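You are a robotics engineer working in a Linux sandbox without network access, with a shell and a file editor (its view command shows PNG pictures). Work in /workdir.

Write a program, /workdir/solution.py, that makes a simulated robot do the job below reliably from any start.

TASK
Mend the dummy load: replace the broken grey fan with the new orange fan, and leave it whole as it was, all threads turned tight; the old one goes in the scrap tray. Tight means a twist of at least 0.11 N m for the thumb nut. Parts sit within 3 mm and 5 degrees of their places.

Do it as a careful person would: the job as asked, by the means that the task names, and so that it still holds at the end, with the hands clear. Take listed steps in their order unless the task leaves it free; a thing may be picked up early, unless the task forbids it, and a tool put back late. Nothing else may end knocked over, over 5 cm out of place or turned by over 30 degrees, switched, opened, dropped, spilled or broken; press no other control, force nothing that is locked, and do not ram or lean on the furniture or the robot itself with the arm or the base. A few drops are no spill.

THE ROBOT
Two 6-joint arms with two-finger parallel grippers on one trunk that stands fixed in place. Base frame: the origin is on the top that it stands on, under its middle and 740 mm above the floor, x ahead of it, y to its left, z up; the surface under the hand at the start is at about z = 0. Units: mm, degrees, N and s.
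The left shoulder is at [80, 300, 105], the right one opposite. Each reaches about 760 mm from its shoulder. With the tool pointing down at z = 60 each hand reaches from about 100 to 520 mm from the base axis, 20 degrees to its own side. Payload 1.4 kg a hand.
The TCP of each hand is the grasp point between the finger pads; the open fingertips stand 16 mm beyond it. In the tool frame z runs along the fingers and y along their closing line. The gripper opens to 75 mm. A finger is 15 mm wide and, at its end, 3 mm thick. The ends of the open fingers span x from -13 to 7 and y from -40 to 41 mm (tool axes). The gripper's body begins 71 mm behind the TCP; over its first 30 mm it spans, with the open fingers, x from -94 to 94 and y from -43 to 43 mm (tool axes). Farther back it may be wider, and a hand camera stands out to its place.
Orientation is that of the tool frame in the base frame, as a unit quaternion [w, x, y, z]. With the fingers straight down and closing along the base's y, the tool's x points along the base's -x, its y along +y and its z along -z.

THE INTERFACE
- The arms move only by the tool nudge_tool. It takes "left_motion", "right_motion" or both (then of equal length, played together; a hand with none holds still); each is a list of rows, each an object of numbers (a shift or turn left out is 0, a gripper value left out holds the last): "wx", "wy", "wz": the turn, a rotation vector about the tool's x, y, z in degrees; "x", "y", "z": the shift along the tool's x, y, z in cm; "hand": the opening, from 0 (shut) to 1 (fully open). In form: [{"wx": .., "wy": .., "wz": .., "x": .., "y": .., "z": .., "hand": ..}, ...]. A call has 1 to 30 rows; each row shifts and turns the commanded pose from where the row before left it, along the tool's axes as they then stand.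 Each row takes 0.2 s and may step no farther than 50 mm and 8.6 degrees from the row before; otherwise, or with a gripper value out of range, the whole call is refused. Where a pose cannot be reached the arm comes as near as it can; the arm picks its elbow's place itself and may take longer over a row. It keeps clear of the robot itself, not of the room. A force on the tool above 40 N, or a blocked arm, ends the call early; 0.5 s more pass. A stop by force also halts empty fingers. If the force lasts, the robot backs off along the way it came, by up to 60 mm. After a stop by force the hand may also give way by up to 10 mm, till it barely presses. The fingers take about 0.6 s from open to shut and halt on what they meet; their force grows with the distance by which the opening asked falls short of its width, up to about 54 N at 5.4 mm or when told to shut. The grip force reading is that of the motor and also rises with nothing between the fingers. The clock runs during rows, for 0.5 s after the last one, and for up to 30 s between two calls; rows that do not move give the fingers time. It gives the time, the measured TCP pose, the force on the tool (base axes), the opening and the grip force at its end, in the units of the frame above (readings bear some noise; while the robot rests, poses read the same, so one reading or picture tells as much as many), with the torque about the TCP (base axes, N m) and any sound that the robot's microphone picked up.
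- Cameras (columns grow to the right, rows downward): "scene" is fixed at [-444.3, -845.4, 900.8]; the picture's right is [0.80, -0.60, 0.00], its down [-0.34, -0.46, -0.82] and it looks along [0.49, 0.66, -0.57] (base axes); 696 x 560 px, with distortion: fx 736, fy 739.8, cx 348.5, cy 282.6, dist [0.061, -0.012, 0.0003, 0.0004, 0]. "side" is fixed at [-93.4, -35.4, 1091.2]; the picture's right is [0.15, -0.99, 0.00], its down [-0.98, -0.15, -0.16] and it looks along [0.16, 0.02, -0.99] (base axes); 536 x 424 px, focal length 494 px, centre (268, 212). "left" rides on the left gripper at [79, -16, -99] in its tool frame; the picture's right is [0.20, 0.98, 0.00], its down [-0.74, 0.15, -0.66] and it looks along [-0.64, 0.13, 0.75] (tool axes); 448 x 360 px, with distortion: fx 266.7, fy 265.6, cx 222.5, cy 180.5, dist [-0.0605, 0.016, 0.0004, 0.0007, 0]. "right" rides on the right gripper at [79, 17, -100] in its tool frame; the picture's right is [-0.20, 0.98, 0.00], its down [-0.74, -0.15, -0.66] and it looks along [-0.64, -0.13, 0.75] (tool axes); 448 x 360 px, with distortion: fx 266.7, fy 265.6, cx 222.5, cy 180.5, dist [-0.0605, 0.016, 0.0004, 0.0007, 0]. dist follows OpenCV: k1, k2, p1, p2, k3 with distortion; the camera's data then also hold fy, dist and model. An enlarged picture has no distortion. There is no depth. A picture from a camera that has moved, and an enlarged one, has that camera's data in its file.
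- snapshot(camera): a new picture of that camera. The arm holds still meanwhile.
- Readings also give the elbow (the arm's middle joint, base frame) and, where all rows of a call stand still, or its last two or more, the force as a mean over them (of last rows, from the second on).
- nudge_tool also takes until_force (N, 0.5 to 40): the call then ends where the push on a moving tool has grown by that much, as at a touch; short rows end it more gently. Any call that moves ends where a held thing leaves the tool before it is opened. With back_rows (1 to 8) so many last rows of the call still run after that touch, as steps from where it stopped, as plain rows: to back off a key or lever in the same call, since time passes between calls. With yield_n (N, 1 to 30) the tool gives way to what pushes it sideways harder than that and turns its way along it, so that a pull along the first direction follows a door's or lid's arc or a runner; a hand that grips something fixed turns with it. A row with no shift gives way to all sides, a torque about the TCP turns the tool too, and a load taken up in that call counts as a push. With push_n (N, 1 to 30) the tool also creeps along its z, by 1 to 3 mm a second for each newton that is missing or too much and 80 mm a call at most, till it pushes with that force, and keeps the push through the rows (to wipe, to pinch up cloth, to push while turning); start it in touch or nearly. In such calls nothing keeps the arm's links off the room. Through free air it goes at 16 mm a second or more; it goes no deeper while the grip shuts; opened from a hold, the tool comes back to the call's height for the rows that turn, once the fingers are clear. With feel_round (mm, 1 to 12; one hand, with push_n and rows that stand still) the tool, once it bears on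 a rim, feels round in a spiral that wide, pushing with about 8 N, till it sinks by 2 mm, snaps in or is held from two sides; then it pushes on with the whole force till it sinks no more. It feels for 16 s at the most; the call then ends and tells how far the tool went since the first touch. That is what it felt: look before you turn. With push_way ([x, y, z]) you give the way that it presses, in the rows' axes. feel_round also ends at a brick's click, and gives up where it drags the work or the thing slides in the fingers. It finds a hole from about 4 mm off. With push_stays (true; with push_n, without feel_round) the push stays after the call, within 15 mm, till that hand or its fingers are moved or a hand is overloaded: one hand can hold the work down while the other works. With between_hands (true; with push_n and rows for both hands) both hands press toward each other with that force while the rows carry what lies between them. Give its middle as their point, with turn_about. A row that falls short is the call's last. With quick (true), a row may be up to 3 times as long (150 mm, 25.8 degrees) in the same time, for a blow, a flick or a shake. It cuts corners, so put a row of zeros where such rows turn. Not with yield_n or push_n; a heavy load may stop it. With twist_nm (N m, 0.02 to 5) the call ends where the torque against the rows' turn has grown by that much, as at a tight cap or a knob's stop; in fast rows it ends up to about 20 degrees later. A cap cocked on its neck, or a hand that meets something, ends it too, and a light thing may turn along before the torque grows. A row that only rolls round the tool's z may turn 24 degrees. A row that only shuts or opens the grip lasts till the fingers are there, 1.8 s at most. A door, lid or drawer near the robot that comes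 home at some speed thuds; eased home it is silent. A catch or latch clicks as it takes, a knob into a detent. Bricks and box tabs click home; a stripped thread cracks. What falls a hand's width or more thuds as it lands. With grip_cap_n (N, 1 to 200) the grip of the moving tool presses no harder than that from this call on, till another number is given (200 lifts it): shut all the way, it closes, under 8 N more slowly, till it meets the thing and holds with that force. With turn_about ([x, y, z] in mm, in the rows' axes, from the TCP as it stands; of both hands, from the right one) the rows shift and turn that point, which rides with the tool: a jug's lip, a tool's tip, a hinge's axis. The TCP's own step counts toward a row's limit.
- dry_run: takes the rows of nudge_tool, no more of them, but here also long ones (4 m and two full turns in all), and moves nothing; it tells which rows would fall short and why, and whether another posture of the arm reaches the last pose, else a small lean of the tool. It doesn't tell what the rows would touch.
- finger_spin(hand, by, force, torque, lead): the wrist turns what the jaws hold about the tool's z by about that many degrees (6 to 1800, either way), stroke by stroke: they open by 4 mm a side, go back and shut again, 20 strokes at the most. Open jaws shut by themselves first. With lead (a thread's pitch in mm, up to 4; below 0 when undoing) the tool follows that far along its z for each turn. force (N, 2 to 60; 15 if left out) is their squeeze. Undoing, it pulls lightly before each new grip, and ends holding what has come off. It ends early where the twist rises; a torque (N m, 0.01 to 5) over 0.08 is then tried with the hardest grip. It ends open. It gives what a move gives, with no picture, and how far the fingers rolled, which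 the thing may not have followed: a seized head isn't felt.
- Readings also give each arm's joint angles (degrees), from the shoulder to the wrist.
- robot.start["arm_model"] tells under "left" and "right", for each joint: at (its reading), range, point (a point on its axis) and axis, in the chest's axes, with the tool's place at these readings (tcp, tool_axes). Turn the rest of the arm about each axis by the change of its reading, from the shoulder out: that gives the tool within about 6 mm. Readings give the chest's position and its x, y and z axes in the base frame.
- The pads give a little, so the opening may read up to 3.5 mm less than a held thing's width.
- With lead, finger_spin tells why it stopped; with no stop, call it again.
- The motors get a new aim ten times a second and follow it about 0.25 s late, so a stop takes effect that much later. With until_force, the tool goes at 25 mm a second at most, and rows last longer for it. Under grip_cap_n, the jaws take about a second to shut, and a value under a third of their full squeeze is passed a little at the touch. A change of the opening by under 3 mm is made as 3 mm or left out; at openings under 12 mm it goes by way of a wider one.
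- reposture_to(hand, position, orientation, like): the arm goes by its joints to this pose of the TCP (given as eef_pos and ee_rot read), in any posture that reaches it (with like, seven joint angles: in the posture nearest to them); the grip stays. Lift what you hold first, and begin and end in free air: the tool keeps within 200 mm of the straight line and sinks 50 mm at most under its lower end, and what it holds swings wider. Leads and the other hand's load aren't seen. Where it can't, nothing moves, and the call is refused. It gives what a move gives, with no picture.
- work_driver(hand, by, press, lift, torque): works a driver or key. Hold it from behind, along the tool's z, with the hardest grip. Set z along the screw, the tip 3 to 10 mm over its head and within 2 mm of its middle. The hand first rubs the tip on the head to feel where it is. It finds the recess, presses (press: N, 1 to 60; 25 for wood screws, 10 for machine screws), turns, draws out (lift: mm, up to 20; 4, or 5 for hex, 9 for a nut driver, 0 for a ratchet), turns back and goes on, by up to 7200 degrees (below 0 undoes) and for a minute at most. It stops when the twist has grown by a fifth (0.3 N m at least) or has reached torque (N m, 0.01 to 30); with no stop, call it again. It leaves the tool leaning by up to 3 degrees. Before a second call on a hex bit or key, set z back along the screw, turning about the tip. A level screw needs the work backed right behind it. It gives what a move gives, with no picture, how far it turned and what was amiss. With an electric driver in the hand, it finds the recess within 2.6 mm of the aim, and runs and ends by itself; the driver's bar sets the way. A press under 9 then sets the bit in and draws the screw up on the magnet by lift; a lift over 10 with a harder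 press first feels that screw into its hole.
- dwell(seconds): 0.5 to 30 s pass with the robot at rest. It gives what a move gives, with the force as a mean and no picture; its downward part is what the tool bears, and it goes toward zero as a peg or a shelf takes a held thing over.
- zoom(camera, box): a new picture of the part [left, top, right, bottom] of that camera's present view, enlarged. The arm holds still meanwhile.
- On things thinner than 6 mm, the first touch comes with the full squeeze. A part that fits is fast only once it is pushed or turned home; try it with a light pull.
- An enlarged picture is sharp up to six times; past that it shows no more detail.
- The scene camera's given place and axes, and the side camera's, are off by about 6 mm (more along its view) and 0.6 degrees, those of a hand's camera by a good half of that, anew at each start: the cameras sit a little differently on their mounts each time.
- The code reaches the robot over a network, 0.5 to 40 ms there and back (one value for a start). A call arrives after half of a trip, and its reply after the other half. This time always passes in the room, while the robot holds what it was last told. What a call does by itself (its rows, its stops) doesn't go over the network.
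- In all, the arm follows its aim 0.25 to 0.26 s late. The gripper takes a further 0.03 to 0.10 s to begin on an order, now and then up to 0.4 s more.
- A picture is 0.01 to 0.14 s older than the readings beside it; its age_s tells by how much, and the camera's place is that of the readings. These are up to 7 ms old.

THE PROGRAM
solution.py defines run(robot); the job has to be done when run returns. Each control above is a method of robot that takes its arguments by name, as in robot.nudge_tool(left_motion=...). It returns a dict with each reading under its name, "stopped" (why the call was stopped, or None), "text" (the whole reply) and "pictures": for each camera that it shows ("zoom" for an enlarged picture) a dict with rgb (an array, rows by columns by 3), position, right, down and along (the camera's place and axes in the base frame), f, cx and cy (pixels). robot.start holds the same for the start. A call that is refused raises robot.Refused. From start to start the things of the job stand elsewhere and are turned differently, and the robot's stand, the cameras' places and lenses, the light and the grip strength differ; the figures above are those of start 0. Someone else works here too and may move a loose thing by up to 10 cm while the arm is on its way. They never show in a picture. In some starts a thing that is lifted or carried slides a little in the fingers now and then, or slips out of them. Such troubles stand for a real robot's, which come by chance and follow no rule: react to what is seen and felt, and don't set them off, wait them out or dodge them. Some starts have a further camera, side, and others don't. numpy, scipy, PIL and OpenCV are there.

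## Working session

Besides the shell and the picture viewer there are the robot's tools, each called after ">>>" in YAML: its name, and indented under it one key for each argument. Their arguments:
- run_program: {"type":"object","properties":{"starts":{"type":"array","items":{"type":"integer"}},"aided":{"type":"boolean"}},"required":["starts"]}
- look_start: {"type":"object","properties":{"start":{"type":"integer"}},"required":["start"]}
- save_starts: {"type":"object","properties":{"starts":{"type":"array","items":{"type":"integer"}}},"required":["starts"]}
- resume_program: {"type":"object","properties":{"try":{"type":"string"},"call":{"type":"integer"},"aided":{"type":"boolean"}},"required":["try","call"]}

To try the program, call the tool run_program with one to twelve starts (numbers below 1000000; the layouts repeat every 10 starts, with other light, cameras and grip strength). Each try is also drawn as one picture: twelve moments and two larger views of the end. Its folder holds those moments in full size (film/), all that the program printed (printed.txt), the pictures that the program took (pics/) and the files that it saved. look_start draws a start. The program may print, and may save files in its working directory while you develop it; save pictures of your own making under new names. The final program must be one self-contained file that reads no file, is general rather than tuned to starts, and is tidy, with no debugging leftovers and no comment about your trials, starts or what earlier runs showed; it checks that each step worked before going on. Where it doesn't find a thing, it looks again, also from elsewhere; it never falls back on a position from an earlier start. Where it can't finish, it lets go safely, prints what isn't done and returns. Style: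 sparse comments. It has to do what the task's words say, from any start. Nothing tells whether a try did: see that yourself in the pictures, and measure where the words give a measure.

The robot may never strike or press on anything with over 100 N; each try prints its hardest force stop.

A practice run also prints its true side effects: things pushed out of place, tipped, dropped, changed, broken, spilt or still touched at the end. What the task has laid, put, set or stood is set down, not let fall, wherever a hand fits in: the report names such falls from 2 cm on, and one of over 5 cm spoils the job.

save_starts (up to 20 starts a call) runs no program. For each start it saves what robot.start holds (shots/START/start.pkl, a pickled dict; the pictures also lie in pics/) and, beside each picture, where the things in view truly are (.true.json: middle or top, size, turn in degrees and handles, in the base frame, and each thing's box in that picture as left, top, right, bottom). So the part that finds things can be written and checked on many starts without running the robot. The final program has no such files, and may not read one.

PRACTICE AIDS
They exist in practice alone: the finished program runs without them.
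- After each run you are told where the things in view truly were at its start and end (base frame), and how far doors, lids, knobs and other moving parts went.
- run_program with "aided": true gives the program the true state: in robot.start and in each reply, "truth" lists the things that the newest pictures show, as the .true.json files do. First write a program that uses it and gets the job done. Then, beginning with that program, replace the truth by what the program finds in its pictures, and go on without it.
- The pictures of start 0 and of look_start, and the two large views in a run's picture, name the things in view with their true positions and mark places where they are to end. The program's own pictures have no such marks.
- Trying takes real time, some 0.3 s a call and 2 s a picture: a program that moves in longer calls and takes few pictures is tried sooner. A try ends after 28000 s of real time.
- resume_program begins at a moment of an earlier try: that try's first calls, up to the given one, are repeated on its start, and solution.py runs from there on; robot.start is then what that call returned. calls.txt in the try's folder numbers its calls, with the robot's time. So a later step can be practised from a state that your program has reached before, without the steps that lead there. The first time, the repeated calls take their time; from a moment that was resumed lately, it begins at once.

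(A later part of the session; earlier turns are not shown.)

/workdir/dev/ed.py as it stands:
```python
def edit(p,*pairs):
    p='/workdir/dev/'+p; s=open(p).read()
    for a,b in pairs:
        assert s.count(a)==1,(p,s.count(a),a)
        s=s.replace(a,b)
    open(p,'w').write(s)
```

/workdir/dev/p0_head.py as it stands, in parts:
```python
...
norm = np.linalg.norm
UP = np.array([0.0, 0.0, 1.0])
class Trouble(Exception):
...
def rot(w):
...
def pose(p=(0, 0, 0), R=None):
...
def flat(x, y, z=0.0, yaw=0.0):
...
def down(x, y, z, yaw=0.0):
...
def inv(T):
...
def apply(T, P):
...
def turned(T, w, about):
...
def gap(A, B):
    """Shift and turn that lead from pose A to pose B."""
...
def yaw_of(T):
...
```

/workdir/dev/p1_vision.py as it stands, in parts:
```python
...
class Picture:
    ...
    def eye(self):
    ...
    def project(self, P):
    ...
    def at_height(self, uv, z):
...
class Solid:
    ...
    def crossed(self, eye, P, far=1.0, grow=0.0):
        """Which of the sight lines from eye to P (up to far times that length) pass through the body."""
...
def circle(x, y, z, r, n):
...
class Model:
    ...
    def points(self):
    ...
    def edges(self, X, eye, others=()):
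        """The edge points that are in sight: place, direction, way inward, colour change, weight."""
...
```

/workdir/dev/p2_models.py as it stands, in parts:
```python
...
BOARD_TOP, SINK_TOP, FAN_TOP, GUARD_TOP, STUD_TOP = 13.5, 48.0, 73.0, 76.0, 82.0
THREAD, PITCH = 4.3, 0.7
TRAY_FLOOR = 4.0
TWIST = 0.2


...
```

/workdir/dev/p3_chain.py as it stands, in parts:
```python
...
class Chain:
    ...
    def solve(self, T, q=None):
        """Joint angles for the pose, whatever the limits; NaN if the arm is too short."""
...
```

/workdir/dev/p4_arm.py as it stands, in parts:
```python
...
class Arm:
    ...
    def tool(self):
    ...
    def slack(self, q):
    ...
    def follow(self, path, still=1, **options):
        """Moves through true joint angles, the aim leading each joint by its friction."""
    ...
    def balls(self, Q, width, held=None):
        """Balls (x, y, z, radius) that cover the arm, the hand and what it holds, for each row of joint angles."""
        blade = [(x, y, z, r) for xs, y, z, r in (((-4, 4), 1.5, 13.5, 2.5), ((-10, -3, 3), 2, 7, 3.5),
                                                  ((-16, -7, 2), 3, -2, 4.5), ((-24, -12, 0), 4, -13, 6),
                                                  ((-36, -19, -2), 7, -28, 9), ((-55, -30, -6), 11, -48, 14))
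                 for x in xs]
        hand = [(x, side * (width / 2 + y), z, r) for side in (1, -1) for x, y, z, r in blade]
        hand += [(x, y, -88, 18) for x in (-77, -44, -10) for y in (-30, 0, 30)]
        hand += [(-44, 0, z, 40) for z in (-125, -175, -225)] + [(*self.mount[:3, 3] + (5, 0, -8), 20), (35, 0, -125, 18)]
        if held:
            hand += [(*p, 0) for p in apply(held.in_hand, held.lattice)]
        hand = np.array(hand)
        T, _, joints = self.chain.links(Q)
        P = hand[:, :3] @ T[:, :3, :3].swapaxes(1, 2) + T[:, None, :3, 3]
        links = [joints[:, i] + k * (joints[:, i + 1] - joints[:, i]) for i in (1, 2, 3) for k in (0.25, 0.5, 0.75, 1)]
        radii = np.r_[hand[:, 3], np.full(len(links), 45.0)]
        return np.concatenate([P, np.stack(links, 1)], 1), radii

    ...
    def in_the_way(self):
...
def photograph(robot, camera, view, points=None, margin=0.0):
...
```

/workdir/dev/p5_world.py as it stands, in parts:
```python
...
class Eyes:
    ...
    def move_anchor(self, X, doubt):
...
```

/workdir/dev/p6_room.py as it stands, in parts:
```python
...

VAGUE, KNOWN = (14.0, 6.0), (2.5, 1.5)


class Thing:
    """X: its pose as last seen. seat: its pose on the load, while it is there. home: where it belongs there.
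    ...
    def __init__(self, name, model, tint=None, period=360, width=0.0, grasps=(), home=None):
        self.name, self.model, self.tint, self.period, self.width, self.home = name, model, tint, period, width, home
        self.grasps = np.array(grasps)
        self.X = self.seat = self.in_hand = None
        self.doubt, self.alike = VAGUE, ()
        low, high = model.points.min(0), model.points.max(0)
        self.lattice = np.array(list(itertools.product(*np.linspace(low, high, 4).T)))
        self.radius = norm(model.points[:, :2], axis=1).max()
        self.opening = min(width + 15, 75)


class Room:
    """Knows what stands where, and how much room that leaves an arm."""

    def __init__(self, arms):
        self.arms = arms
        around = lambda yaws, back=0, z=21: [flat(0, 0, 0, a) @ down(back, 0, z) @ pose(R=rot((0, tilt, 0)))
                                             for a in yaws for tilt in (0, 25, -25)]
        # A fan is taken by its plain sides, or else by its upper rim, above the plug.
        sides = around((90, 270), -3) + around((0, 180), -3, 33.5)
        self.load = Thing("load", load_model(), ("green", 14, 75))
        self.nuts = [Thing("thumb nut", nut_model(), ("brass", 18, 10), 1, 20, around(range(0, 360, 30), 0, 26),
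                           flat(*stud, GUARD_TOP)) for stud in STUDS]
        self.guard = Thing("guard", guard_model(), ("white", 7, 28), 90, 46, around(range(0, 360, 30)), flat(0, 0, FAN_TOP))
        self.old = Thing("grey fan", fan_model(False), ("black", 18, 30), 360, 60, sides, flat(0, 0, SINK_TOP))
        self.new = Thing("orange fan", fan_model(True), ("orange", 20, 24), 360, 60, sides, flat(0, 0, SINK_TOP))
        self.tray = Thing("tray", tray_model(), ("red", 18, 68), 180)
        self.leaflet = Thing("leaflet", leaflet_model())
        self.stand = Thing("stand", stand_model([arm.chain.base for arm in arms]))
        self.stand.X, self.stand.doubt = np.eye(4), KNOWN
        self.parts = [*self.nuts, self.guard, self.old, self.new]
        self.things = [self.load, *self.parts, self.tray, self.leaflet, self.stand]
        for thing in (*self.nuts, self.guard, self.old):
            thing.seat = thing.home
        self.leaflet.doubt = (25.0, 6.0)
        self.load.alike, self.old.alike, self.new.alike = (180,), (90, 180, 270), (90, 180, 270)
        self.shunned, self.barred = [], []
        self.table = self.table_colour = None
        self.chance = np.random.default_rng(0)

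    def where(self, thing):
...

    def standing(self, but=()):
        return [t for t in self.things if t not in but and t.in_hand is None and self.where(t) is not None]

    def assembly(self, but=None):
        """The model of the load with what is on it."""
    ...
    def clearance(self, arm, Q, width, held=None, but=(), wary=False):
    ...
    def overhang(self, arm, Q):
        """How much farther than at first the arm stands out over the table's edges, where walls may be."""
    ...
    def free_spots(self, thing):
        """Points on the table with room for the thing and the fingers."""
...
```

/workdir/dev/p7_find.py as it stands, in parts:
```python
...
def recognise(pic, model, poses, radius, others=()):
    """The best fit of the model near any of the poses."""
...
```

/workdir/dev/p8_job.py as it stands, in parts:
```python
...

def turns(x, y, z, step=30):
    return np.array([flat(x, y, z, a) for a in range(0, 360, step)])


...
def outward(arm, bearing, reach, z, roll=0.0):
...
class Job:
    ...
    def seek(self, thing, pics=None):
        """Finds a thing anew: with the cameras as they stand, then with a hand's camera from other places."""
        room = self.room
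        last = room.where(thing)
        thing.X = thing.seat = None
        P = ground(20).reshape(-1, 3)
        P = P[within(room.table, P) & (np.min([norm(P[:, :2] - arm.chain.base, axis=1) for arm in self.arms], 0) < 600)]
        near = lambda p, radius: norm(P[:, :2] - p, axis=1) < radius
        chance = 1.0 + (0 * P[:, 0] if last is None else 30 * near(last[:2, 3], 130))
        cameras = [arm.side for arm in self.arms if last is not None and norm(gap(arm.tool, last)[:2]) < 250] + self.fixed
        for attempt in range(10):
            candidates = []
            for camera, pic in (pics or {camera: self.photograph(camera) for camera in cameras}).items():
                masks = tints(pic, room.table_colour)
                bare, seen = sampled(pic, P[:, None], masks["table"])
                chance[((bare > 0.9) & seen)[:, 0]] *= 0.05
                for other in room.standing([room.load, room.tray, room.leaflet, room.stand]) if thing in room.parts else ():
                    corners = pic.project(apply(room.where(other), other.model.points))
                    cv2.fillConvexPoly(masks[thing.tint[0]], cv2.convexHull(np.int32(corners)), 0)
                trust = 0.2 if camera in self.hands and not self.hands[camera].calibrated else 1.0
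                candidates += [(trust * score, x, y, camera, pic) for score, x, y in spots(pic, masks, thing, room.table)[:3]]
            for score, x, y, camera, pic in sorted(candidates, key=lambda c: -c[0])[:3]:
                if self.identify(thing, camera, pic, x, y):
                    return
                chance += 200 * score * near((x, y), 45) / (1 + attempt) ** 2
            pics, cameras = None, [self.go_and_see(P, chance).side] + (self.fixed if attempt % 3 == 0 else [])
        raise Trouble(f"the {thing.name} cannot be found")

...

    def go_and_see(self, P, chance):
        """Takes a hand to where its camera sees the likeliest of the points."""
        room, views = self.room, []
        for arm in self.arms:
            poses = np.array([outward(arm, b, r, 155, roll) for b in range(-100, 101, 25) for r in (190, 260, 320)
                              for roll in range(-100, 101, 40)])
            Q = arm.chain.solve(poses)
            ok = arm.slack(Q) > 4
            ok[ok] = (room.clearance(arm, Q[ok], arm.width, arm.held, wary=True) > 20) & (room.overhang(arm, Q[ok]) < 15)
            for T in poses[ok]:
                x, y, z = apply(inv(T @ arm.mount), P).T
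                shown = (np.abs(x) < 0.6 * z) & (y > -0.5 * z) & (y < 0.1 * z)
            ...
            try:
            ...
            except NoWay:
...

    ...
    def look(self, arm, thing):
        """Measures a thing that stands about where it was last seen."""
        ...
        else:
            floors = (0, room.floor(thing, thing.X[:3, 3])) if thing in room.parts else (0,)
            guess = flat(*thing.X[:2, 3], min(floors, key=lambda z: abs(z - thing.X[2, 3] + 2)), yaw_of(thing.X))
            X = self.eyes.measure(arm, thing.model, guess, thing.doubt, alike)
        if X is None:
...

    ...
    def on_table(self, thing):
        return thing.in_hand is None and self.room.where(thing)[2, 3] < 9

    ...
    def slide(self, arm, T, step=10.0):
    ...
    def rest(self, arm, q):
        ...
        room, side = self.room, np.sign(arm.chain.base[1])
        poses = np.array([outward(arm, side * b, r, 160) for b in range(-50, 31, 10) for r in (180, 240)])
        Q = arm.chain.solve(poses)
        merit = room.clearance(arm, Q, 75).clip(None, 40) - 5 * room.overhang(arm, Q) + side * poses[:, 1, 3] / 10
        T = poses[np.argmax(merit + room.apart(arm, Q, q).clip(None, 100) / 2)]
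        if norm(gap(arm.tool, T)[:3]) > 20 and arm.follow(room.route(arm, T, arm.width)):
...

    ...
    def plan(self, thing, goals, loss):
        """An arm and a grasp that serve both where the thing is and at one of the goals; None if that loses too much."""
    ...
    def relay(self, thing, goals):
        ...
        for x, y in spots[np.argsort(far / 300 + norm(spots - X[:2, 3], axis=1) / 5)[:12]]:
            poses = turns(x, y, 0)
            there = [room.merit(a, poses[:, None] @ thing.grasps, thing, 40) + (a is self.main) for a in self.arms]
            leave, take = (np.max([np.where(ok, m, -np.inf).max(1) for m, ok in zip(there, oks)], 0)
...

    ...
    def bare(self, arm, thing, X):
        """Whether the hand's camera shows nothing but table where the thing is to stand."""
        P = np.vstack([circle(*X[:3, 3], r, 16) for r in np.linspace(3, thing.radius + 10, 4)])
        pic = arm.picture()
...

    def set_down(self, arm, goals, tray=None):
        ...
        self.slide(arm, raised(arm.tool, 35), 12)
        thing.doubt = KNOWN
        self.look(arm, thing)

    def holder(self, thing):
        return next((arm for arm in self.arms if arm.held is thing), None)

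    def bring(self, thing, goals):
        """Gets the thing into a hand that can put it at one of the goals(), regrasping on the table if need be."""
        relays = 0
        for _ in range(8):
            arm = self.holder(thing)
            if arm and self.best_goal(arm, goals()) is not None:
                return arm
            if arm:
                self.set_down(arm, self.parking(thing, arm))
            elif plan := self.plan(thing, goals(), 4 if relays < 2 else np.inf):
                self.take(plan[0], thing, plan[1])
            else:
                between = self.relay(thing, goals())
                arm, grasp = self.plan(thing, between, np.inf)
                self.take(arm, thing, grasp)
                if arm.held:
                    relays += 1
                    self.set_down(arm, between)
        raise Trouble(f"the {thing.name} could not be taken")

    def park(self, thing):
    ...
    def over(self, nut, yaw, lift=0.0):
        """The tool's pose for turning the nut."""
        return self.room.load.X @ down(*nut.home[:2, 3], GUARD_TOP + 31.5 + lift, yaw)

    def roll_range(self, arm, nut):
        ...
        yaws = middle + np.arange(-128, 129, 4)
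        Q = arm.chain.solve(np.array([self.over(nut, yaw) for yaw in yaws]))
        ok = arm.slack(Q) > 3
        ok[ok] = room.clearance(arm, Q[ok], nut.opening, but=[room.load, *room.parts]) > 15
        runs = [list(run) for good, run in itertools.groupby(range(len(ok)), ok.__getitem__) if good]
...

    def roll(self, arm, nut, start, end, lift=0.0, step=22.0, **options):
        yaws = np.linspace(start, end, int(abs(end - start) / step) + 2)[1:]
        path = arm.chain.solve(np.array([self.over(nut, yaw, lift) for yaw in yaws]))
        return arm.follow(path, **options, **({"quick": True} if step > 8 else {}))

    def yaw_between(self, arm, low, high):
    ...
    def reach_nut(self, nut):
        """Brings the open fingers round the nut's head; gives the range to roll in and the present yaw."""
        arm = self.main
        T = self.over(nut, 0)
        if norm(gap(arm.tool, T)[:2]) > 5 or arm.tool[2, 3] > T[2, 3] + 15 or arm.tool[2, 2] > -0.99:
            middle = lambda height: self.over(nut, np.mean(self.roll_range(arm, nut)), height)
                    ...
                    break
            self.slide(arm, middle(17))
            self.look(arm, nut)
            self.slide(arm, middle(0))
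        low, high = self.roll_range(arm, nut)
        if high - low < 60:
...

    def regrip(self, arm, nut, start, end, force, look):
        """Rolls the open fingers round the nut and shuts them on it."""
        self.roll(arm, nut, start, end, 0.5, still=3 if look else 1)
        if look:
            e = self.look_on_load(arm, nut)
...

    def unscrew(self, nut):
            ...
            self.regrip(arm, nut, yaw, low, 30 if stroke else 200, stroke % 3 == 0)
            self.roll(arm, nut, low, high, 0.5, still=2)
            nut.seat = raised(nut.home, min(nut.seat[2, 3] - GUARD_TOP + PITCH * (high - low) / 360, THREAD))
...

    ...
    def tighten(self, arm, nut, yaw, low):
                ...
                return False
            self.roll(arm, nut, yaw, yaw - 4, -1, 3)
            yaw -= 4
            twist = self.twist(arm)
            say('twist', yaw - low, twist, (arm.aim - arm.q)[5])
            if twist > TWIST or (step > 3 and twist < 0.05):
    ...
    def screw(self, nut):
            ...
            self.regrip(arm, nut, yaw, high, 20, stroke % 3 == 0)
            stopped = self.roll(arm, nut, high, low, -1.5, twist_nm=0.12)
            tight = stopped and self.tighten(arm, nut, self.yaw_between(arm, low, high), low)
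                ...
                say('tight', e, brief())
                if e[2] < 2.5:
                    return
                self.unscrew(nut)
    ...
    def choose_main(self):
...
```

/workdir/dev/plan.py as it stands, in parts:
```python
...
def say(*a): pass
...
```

```bash
cd /workdir; dev/log 022_start43 179 213 170 | grep -v alike; for s in 40 41 44 45 46 48 49; do echo $s $(grep -E '^ +twist' runs/022_start$s/moves.txt | awk '{printf "%d:%.2f ",$2,$3}'); done
```

```text
#179 t=299.0 left rows=30 p=[135.5, 8.4, 108.4] F=[0.2, 0.2, 0.8] Mz=-0.01 w=74.6 g=0.0
#180 t=300.9 left rows=7 p=[135.5, 6.5, 62.8] F=[0.7, -0.5, 0.2] Mz=0.03 w=74.6 g=0.0
 0181_038_measure share=0.88 n=293 d=[-19.21 4.11 2.92 -0.61 0.36 0.47] 
#184 t=307.1 left rows=20 p=[301.6, 218.0, 157.6] F=[2.1, -1.1, 0.2] Mz=0.0 w=74.6 g=0.1
#185 t=307.9 reposture_to right rows=0 p=[301.7, -242.9, 180.3] F=[0.1, -0.5, -0.9] Mz=0.01 w=74.9 g=0.0
#186 t=313.2 right rows=24 p=[108.7, 25.7, 62.6] F=[0.6, -0.5, 0.9] Mz=0.03 w=74.9 g=0.1
 0187_039_measure share=0.87 n=285 d=[26.19 -3.94 -1.42 -2.05 0.34 0.1 ] 
#188 t=315.4 right rows=5 p=[136.7, 22.1, 43.4] F=[-1.6, -0.1, 0.6] Mz=-0.03 w=74.9 g=0.1
 0189_040_measure share=0.87 n=297 d=[ 1.2 0.73 0.34 -0.41 0.23 -0.32] 
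#190 t=316.4 right rows=2 p=[138.9, 21.9, 42.5] F=[-1.3, -0.3, 0.8] Mz=0.06 w=74.9 g=0.0
#191 t=317.3 right rows=2 p=[137.9, 23.3, 43.1] F=[-2.1, -2.3, -1.4] Mz=-0.05 w=74.9 g=0.0
#192 t=318.7 right rows=4 p=[138.5, 22.2, 19.5] F=[-0.4, -0.6, 1.9] Mz=-0.04 w=74.9 g=0.1
 0193_041_measure share=0.80 n=296 d=[-0.76 0.51 0.79 -0.18 0.28 -0. ] 
#194 t=319.8 right rows=2 p=[137.0, 23.7, 18.8] F=[0.1, 0.5, 1.3] Mz=0.03 w=74.9 g=0.0
#195 t=320.7 right rows=2 p=[137.5, 23.9, 19.0] F=[2.1, 1.0, -0.2] Mz=0.0 w=74.9 g=0.0
 0196_042_measure share=0.79 n=296 d=[-1.52 0.38 1.04 -0.03 0.13 0.19] 
#197 t=321.8 right rows=2 p=[135.5, 24.5, 20.4] F=[0.8, 2.5, -1.4] Mz=0.0 w=74.9 g=0.1
 0198_043_measure share=0.79 n=296 d=[-0.44 0. 0.97 0.02 0.18 0.11] 
#199 t=323.2 right rows=1 {'grip_cap_n': 40} p=[135.0, 24.3, 21.1] F=[0.3, 0.7, 0.3] Mz=-0.03 w=59.5 g=38.1
#200 t=325.3 right rows=8 p=[135.2, 21.9, 58.5] F=[-0.4, 0.2, -2.5] Mz=0.02 w=59.5 g=38.2
 0201_044_in_hand share=0.79 n=245 d=[ 0.08 -0.27 -0.5 -0.13 0.05 -0.17] 
#202 t=332.8 right rows=30 p=[174.1, 9.2, 73.9] F=[1.5, 1.5, 0.9] Mz=-0.02 w=59.5 g=38.5
#203 t=335.1 right rows=9 p=[163.0, 11.7, 63.7] F=[0.7, 1.5, 0.0] Mz=-0.06 w=59.5 g=38.8
 0204_045_in_hand share=0.79 n=245 d=[-0. -0. -0.02 0.02 0.01 0.02] 
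 bare 16 0
#206 t=336.7 right rows=5 p=[162.5, 9.1, 29.4] F=[1.4, -0.5, 1.3] Mz=-0.03 w=59.5 g=38.7
#207 t=338.0 right rows=4 p=[161.9, 8.6, 23.0] F=[-0.8, 0.1, 6.1] Mz=0.06 w=59.5 g=38.5
#208 t=338.7 reposture_to right rows=0 p=[162.1, 8.3, 23.5] F=[0.2, 0.4, 1.1] Mz=0.0 w=59.5 g=38.1
#209 t=339.6 right rows=1 p=[162.5, 8.1, 23.6] F=[-0.1, 0.0, 0.3] Mz=-0.02 w=74.6 g=0.0
#210 t=340.9 right rows=4 p=[163.8, 8.3, 57.1] F=[0.3, 0.5, -1.0] Mz=-0.03 w=74.6 g=0.1
 0211_046_measure share=0.86 n=296 d=[ 1.29 -1.09 2.57 0.02 -0.06 -0.17] 
 TROUBLE NoWay("a place is out of the arm's reach") Traceback (most recent call last):
 if norm(gap(arm.tool, T)[:3]) > 20 and arm.follow(room.route(arm, T, arm.width)):
 dum[342,303,41]y-79t0 ora[155,22,13]y178t0 fan[236,106,8]y-60t0 thu[319,126,12]y73t0 thu[234,187,12]y-72t0 gre[429,543,17]y-141t0 scr[436,555,14]y-111t0
#212 t=342.5 right rows=4 p=[162.9, 8.2, 91.4] F=[-0.5, 0.7, -1.0] Mz=0.01 w=74.6 g=0.1
 TROUBLE NoWay("a place is out of the arm's reach") Traceback (most recent call last):
 if norm(gap(arm.tool, T)[:3]) > 20 and arm.follow(room.route(arm, T, arm.width)):
 dum[342,303,41]y-79t0 ora[155,22,13]y178t0 fan[236,106,8]y-60t0 thu[319,126,12]y73t0 thu[234,187,12]y-72t0 gre[429,543,17]y-141t0 scr[436,555,14]y-111t0
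#213 t=343.8 right rows=4 p=[163.1, 8.1, 125.1] F=[-1.0, -2.8, -0.2] Mz=0.01 w=74.6 g=0.0
 TROUBLE NoWay("a place is out of the arm's reach") Traceback (most recent call last):
 if norm(gap(arm.tool, T)[:3]) > 20 and arm.follow(room.route(arm, T, arm.width)):
 dum[342,303,41]y-79t0 ora[155,22,13]y178t0 fan[236,106,8]y-60t0 thu[319,126,12]y73t0 thu[234,187,12]y-72t0 gre[429,543,17]y-141t0 scr[436,555,14]y-111t0
40 179:0.10 175:0.15 171:0.14 167:0.20 163:0.20 1:0.09 223:0.11 219:0.15 215:0.15 211:0.18 207:0.24
41 134:0.11 130:0.15 126:0.17 122:0.20 143:0.16 139:0.14 135:0.17 131:0.19 127:0.20 123:0.28
44 223:0.11 219:0.14 215:0.14 211:0.18 207:0.20 121:0.16 117:0.15 113:0.17 109:0.19 105:0.22
45 36:0.10 32:0.11 28:0.13 24:0.23 191:0.12 187:0.14 183:0.12 179:0.16 175:0.15 171:0.22
46 192:0.08 188:0.14 184:0.13 180:0.15 176:0.19 172:0.22 117:0.09 113:0.09 109:0.11 105:0.13 101:0.17 97:0.18 93:0.19 89:0.24
48 200:0.14 196:0.19 192:0.16 188:0.23 233:0.11 229:0.14 225:0.16 221:0.16 217:0.20
49 185:0.12 181:0.12 177:0.15 173:0.21 189:0.11 185:0.11 181:0.12 177:0.16 173:0.17 169:0.20
```

```bash
cd /workdir/dev; cat > /tmp/e1.py <<'E'
import sys; sys.path.insert(0,'/workdir/dev')
from ed import edit
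edit('p4_arm.py',
('((-36, -19, -2), 7, -28, 9), ((-55, -30, -6), 11, -48, 14))','((-36, -19, -2), 7, -28, 9), ((-55, -30, -6), 11, -48, 14),\n                                                  ((-86,), 12, -72, 10))'))
edit('p6_room.py',
('''        self.grasps = np.array(grasps)
''','''        self.rests, self.holds = [np.eye(4)], [np.array(grasps)]
'''),
('''        self.opening = min(width + 15, 75)
''','''        self.opening = min(width + 15, 75)

    def may_fall(self, middle, heights):
        """Adds how it rests after each further quarter turn about its y, and how it is taken there."""
        for k, height in enumerate(heights, 1):
            rest = pose((0, 0, height), rot((0, 90 * k, 0))) @ pose((0, 0, -middle))
            leans = [(TIP, 0), *itertools.product((0, 25, -25), (0, 180))]
            self.rests.append(rest)
            self.holds.append(np.array([inv(rest) @ pose((0, 0, 6), rot((0, lean, 0))) @ down(0, 0, 0, yaw) @ pose((1, 0, -13))
                                        for lean, yaw in leans]))

    @property
    def fallen(self):
        """By how many quarter turns it has fallen over."""
        loose = self.seat is None and self.X is not None
        return int(np.argmax([rest[2, :3] @ self.X[2, :3] for rest in self.rests])) if loose else 0

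    @property
    def rest(self):
        return self.rests[self.fallen]

    @property
    def grasps(self):
        return self.holds[self.fallen]
'''),
('VAGUE, KNOWN = (14.0, 6.0), (2.5, 1.5)\n','VAGUE, KNOWN = (14.0, 6.0), (2.5, 1.5)\n# A fallen thing is taken with the hand leaning by TIP, and is let go SHY degrees short of a quarter turn.\nTIP, SHY = 36, 6\n'),
('around(range(0, 360, 30)), flat(0, 0, FAN_TOP))','around(range(0, 360, 30), 0, 23), flat(0, 0, FAN_TOP))'),
('''        self.leaflet.doubt =''','''        for nut in self.nuts:
            nut.may_fall(19, (10.2, 5))
        self.leaflet.doubt ='''),
('''    def standing(self, but=()):''','''    def foot(self, thing):
        """The level pose on the ground under a thing, however it lies."""
        return self.where(thing) @ inv(thing.rest)

    def behind_leaflet(self, eye, P):
        if self.leaflet.X is None:
            return np.zeros(len(P), bool)
        local = inv(self.leaflet.X)
        return self.leaflet.model.solids[0].crossed(apply(local, eye), apply(local, P), 1.0, -12.0)

    def standing(self, but=()):'''))
s=open('p8_job.py').read()
a=s.index('            for score, x, y, camera, pic in sorted(candidates'); b=s.index('    def go_and_see')
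s=s[:a]+'''            finds = []
            for score, x, y, camera, pic in sorted(candidates, key=lambda c: -c[0])[:3]:
                finds += self.identify(thing, camera, pic, x, y)
                chance += 200 * score * near((x, y), 45) / (1 + attempt) ** 2
                if any(find[0] > (0.7 if thing in room.parts else 0.5) for find in finds):
                    break
            if finds:
                _, thing.X, thing.doubt = max(finds, key=lambda find: find[0])
                if thing is room.load:
                    self.eyes.move_anchor(thing.X, thing.doubt)
                    self.choose_main()
                return
            pics, cameras = None, [self.go_and_see(P, chance).side] + (self.fixed if attempt % 3 == 0 else [])
        raise Trouble(f"the {thing.name} cannot be found")

    def identify(self, thing, camera, view, x, y):
        """Takes a closer look at a spot of the thing's colour. Lists how it may lie there: likeness, pose, doubt."""
        room, arm, height = self.room, self.hands.get(camera), thing.tint[1]
        model, finds = room.assembly() if thing is room.load else thing.model, []
        twins = [room.where(t) for t in room.standing([thing]) if t.name == thing.name]
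        for floor in FLOORS if thing in room.parts else (0,):
            p = view.at_height(view.project((x, y, height)), floor + height) - height * UP
            if floor and min(abs(room.floor(thing, p + d) - floor) for d in circle(0, 0, 0, 8, 6)) > 2:
                continue
            corners = [p + d for z in (0, model.points[:, 2].max()) for d in circle(0, 0, z, thing.radius + 30, 8)]
            pic = self.photograph(camera, view, corners)
            for k, rest in enumerate(thing.rests):
                poses = [flat(*p, a) @ rest for a in (range(0, 360, 12) if k % 2 else range(0, thing.period, 6))]
                f = recognise(pic, model, poses, min(thing.radius + 10, 40), arm.in_the_way() if arm else ())
                X = f.X @ inv(rest)
                X = turned(X, np.degrees(np.cross(X[:3, 2], UP)), pic.eye) if arm else X
                X = flat(*X[:2, 3], floor, yaw_of(X)) @ rest
                say('identify', thing.name, camera, p, k, f.share, f.count, X[:3, 3], yaw_of(X @ inv(rest)))
                whole = f.count > 0.5 * len(model.edges(f.X, pic.eye))
                if f.share > 0.5 and whole and all(norm(gap(X, twin)[:2]) > 18 for twin in twins):
                    doubt = (max(VAGUE[0], 0.06 * norm(pic.eye - p)), VAGUE[1]) if arm else VAGUE
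                    finds.append((f.share - 0.02 * k, X, doubt))
        return finds

'''+s[b:]
open('p8_job.py','w').write(s)
edit('p2_models.py',('TRAY_FLOOR = 4.0\n','TRAY_FLOOR = 4.0\nFLOORS = (0, BOARD_TOP, SINK_TOP, FAN_TOP, GUARD_TOP, FAN_TOP + 15)\n'))
edit('p8_job.py',
('''                candidates += [(trust * score, x, y, camera, pic) for score, x, y in spots(pic, masks, thing, room.table)[:3]]
''','''                candidates += [(trust * score, x, y, camera, pic) for score, x, y in spots(pic, masks, thing, room.table)
                               if not room.behind_leaflet(pic.eye, [(x, y, thing.tint[1])])[0]][:3]
'''),
('''            floors = (0, room.floor(thing, thing.X[:3, 3])) if thing in room.parts else (0,)
            guess = flat(*thing.X[:2, 3], min(floors, key=lambda z: abs(z - thing.X[2, 3] + 2)), yaw_of(thing.X))
''','''            foot = room.foot(thing)
            floors = (0, room.floor(thing, foot[:3, 3])) if thing in room.parts else (0,)
            guess = flat(*foot[:2, 3], min(floors, key=lambda z: abs(z - foot[2, 3] + 2)), yaw_of(foot)) @ thing.rest
'''),
('self.room.where(thing)[2, 3] < 9','self.room.foot(thing)[2, 3] < 9'),
('''        poses = np.array([outward(arm, side * b, r, 160) for b in range(-50, 31, 10) for r in (180, 240)])
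        Q = arm.chain.solve(poses)
        merit = room.clearance(arm, Q, 75).clip(None, 40) - 5 * room.overhang(arm, Q) + side * poses[:, 1, 3] / 10
''','''        poses = np.array([outward(arm, side * b, r, z) for b in range(-50, 31, 10) for r in (180, 240) for z in (155, 125)])
        Q = arm.chain.solve(poses)
        poses, Q = poses[arm.slack(Q) > 3], Q[arm.slack(Q) > 3]
        merit = room.clearance(arm, Q, 75).clip(None, 40) - 5 * room.overhang(arm, Q) + poses[:, :3, 3] @ (0, side / 10, 0.1)
'''),
('''            poses = turns(x, y, 0)
            there =''','''            poses = turns(x, y, 0) @ thing.rest
            there ='''),
('''            poses = turns(x, y, 0)
            if np.mean''','''            poses = turns(x, y, 0) @ thing.rest
            if np.mean'''),
('circle(*X[:3, 3], r, 16)','circle(*X[:2, 3], 0, r, 16)'),
('''        thing.doubt = KNOWN
        self.look(arm, thing)
''','''        thing.doubt = KNOWN
        if arm.tool[2, 2] < -0.8:
            self.look(arm, thing)
'''),
('''    def bring(self, thing, goals):
        """Gets the thing into a hand that can put it at one of the goals(), regrasping on the table if need be."""
        relays = 0
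''','''    def bring(self, thing, goals):
        """Gets the thing, upright, into a hand that can put it at one of the goals()."""
        for _ in thing.rests:
            if thing.fallen:
                self.tip_up(thing)
        return self.fetch(thing, goals, 4)

    def tip_up(self, thing):
        """Turns a fallen thing by a quarter toward upright."""
        spots = self.room.free_spots(thing)
        reach = np.min([norm(spots - arm.chain.base, axis=1) for arm in self.arms], 0)
        cost = norm(spots - thing.X[:2, 3], axis=1) + 3 * np.abs(reach - 280).clip(40)
        goals = np.vstack([turns(x, y, 0) for x, y in spots[np.argsort(cost)[:60:4]]])
        goals = goals @ pose(R=rot((0, SHY, 0))) @ thing.rests[thing.fallen - 1]
        self.set_down(self.fetch(thing, lambda: goals, 7), goals)

    def fetch(self, thing, goals, loss):
        """Gets the thing into a hand that can put it at one of the goals(), regrasping on the table if need be."""
        relays = 0
'''),
('self.plan(thing, goals(), 4 if relays < 2 else np.inf)','self.plan(thing, goals(), loss if relays < 2 else np.inf)'),
('GUARD_TOP + 31.5 + lift','GUARD_TOP + 32 + lift'),
('''        Q = arm.chain.solve(np.array([self.over(nut, yaw) for yaw in yaws]))
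        ok = arm.slack(Q) > 3
''','''        Q, above = (arm.chain.solve(np.array([self.over(nut, yaw, lift) for yaw in yaws])) for lift in (0, CLEAR))
        ok = (arm.slack(Q) > 3) & (arm.slack(above) > 3)
'''),
('''    def roll(self, arm, nut, start, end, lift=0.0, step=22.0, **options):
        yaws = np.linspace(start, end, int(abs(end - start) / step) + 2)[1:]
        path = arm.chain.solve(np.array([self.over(nut, yaw, lift) for yaw in yaws]))
        return arm.follow(path, **options, **({"quick": True} if step > 8 else {}))
''','''    def arc(self, nut, start, end, lift):
        return [self.over(nut, yaw, lift) for yaw in np.linspace(start, end, int(abs(end - start) / 22) + 2)[1:]]

    def roll(self, arm, poses, **options):
        return arm.follow(arm.chain.solve(np.array(poses)), quick=True, **options)
'''),
('''        """Brings the open fingers round the nut's head; gives the range to roll in and the present yaw."""''',
'''        """Brings the open fingers over the nut; gives the range to roll in and the present yaw."""'''),
('arm.tool[2, 3] > T[2, 3] + 15 or','arm.tool[2, 3] > T[2, 3] + CLEAR + 5 or'),
('''            self.slide(arm, middle(17))
            self.look(arm, nut)
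            self.slide(arm, middle(0))
''','''            self.slide(arm, middle(CLEAR))
            self.look(arm, nut)
'''),
('''        """Rolls the open fingers round the nut and shuts them on it."""
        self.roll(arm, nut, start, end, 0.5, still=3 if look else 1)
''','''        """Rolls the open fingers back above the nut, lowers them round its head and shuts them."""
        poses = [self.over(nut, start, CLEAR), *self.arc(nut, start, end, CLEAR)]
        poses += [self.over(nut, end, lift) for lift in (CLEAR, CLEAR / 2, 0)]
        if self.roll(arm, poses, still=2) or norm(gap(arm.tool, poses[-1])[:3]) > 7:
            raise Trouble("the fingers do not get round a thumb nut")
'''),
('self.roll(arm, nut, low, high, 0.5, still=2)','self.roll(arm, self.arc(nut, low, high, 0.5), still=2)'),
('self.roll(arm, nut, yaw, yaw - 4, -1, 3)\n            yaw -= 4\n','yaw -= 4\n            arm.follow(arm.chain.solve(np.array([self.over(nut, yaw + a, -1) for a in (2, 0)])))\n'),
('self.roll(arm, nut, high, low, -1.5, twist_nm=0.12)','self.roll(arm, self.arc(nut, high, low, -1.5), twist_nm=0.12)'),
('if e[2] < 2.5:\n                    return','if e[2] < 3.3:\n                    return'),
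('def turns(x, y, z, step=30):','CLEAR = 16.0\n\n\ndef turns(x, y, z, step=30):'),
)
E
python3 /tmp/e1.py; cd ..; dev/mk dev/plan.py 0 | cut -c1-220; dev/log 021_start32 28 50 | grep -E 'nut|t='
```

```text
0 0 4s main=l [240, 248] (c-4) @280,99 @279,160 l:guardf50 @379,379 l:grey f83 (c4) @207,349 r:orang/^f18 
   from [ 398. -295.  145.] [stand 42 ball 50 all 30 q [ 1. 26. 68. 87. 89.  1.]]
   to [  24. -120.   74.] [stand 3 ball 17 all 3 q [108. -31. 139.  53. 107.  40.]]
 FAIL put_on the arm finds no free way load [172. 105.] new [  24.83 -117.52] tray [209. 352.]
0 1 3s main=l [240, 248] (c7) @259,159 @280,100 l:guardf72 @219,499 l:grey f101 (c4) @237,304 l:orang/^f174 (c-6) @97,500 l:orang^f47 l:guardf67 l:thumbf90 (c8) s174 l:thumbf124 (c8) s188
0 2 2s main=l [240, 240] @279,120 @219,140 l:guardf115 @219,399 r:grey f130 (c4) @285,-204 l:orangf36 l:guardf51 l:thumbf95 (c8) s202 l:thumbf83 (c8) s195
0 3 3s main=l [240, 248] (o41) @220,180 (o41) (o20) @279,440 l:guardf91 @279,99 l:grey f93 (c4) @428,535 l:orangf134 @138,22 l:orang^f129 (o62) l:guardf137 l:thumbf49 (o24) (o24) (c8) s195 l:thumbf66 (c8) s188
0 4 4s main=l [248, 240] (o29) @259,460 @319,439 l:guardf83 (o31) @139,-79 l:grey f119 (o28) (c4) @431,502 l:orang^f68 (o25) (o23) l:guardf166 (o33) (o48) l:thumbf79 (o24) (o24) (c8) s188 l:thumbf102 (o34) (c8) s181
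0 5 2s main=l [240, 240] (o24) @219,419 (o24) @300,179 l:guardf80 @299,479 l:grey f82 (c4) @483,502 l:orang^f102 l:guardf115 l:thumbf64 (o42) (o42) (c8) s202 l:thumbf97 (c8) s203
0 6 2s main=r [240, 240] @259,-120 @219,-200 r:guardf96 @319,-439 l:grey f161 (c4) @253,258 r:orangf44 r:guardf101 r:thumbf74 (c8) s175 r:thumbf47 (c8) s203
0 7 2s main=l [240, 248] @219,120 (o21) @239,379 l:guardf75 @239,0 l:grey f76 (c4) @363,488 l:orang^f41 l:guardf130 l:thumbf61 (c8) s202 l:thumbf45 (c8) s203
0 8 3s main=r [248, 248] (c-13) @279,-80 @259,-240 r:guardf47 @239,-360 r:grey f37 rest:l267,419 (c4) @169,167 r:orangf166 r:guardf47 r:thumbf161 (c8) s203 r:thumbf48 (c8) s196
0 9 6s main=l [248, 248] (c-19) @239,219 @259,160 l:guardf59 @360,360 l:grey f52 (c5) (c8) @218,407 l:orangf165 l:guardf124 (c5) (c7) l:thumbf53 (c8) s195 l:thumbf52 (c8) s182
#30 t=52.9 left rows=1 {'grip_cap_n': 30} p=[159.9, 24.0, 107.9] F=[0.3, -3.4, 1.7] Mz=-0.01 w=19.2 g=29.9
#31 t=56.0 left rows=13 {'quick': True} p=[156.4, 22.7, 108.7] F=[0.2, -1.1, 1.2] Mz=-0.07 w=19.1 g=30.1
#32 t=56.9 left rows=1 p=[156.8, 22.6, 108.6] F=[1.3, -1.1, 0.6] Mz=-0.01 w=35.1 g=0.1
#33 t=59.8 left rows=12 {'quick': True} p=[161.3, 24.7, 108.3] F=[0.8, -2.1, 1.0] Mz=0.0 w=35.1 g=0.1
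#34 t=61.2 left rows=1 {'grip_cap_n': 30} p=[160.7, 23.7, 107.3] F=[-0.1, -2.4, 0.4] Mz=-0.01 w=19.2 g=30.1
#35 t=64.3 left rows=13 {'quick': True} p=[156.2, 22.4, 107.9] F=[0.6, -1.2, 0.4] Mz=-0.05 w=19.2 g=30.1
#36 t=65.2 left rows=1 p=[156.7, 22.6, 107.9] F=[2.0, -1.1, 0.0] Mz=-0.02 w=35.2 g=0.1
#37 t=68.1 left rows=12 {'quick': True} p=[161.5, 24.9, 107.3] F=[0.3, -1.9, 2.1] Mz=0.0 w=35.2 g=0.1
#38 t=69.5 left rows=1 {'grip_cap_n': 30} p=[161.1, 23.7, 107.3] F=[-0.7, -0.6, -0.2] Mz=0.03 w=19.2 g=30.4
#39 t=72.6 left rows=13 {'quick': True} p=[155.9, 21.9, 107.9] F=[0.1, -1.8, 0.1] Mz=-0.04 w=19.2 g=29.8
#40 t=73.5 left rows=1 p=[156.2, 22.0, 109.1] F=[0.8, -2.0, 1.0] Mz=-0.04 w=35.2 g=0.0
#41 t=76.8 left rows=14 {'quick': True} p=[161.3, 24.1, 108.2] F=[0.2, -2.3, 1.4] Mz=0.0 w=35.2 g=0.1
 nut [-0.12 -0.17 3.33 0.1 -0.1 -0.07] [-1.2 -0.18 -0.99 -0. 0.18 0.12]
#44 t=78.6 left rows=1 {'grip_cap_n': 30} p=[161.3, 23.7, 107.3] F=[-0.8, -2.2, 1.0] Mz=0.0 w=19.4 g=30.1
#45 t=81.7 left rows=13 {'quick': True} p=[155.8, 22.2, 108.0] F=[0.8, -1.4, 0.4] Mz=-0.04 w=19.2 g=30.0
#46 t=82.7 left rows=1 p=[156.3, 21.4, 108.4] F=[2.3, -1.9, 1.5] Mz=-0.01 w=35.4 g=0.0
#47 t=85.6 left rows=12 {'quick': True} p=[161.1, 25.4, 108.2] F=[0.4, -2.7, 1.2] Mz=-0.01 w=35.4 g=0.2
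#48 t=87.1 left rows=1 {'grip_cap_n': 30} p=[161.0, 23.8, 106.6] F=[-0.3, -3.1, 1.4] Mz=0.03 w=19.4 g=30.7
#49 t=90.2 left rows=13 {'quick': True} p=[156.1, 22.2, 107.5] F=[1.0, -2.2, 0.4] Mz=-0.07 w=19.2 g=30.0
#50 t=91.6 left rows=4 p=[155.5, 23.1, 107.8] F=[-0.5, 1.5, -6.8] Mz=0.0 w=19.2 g=30.1
```

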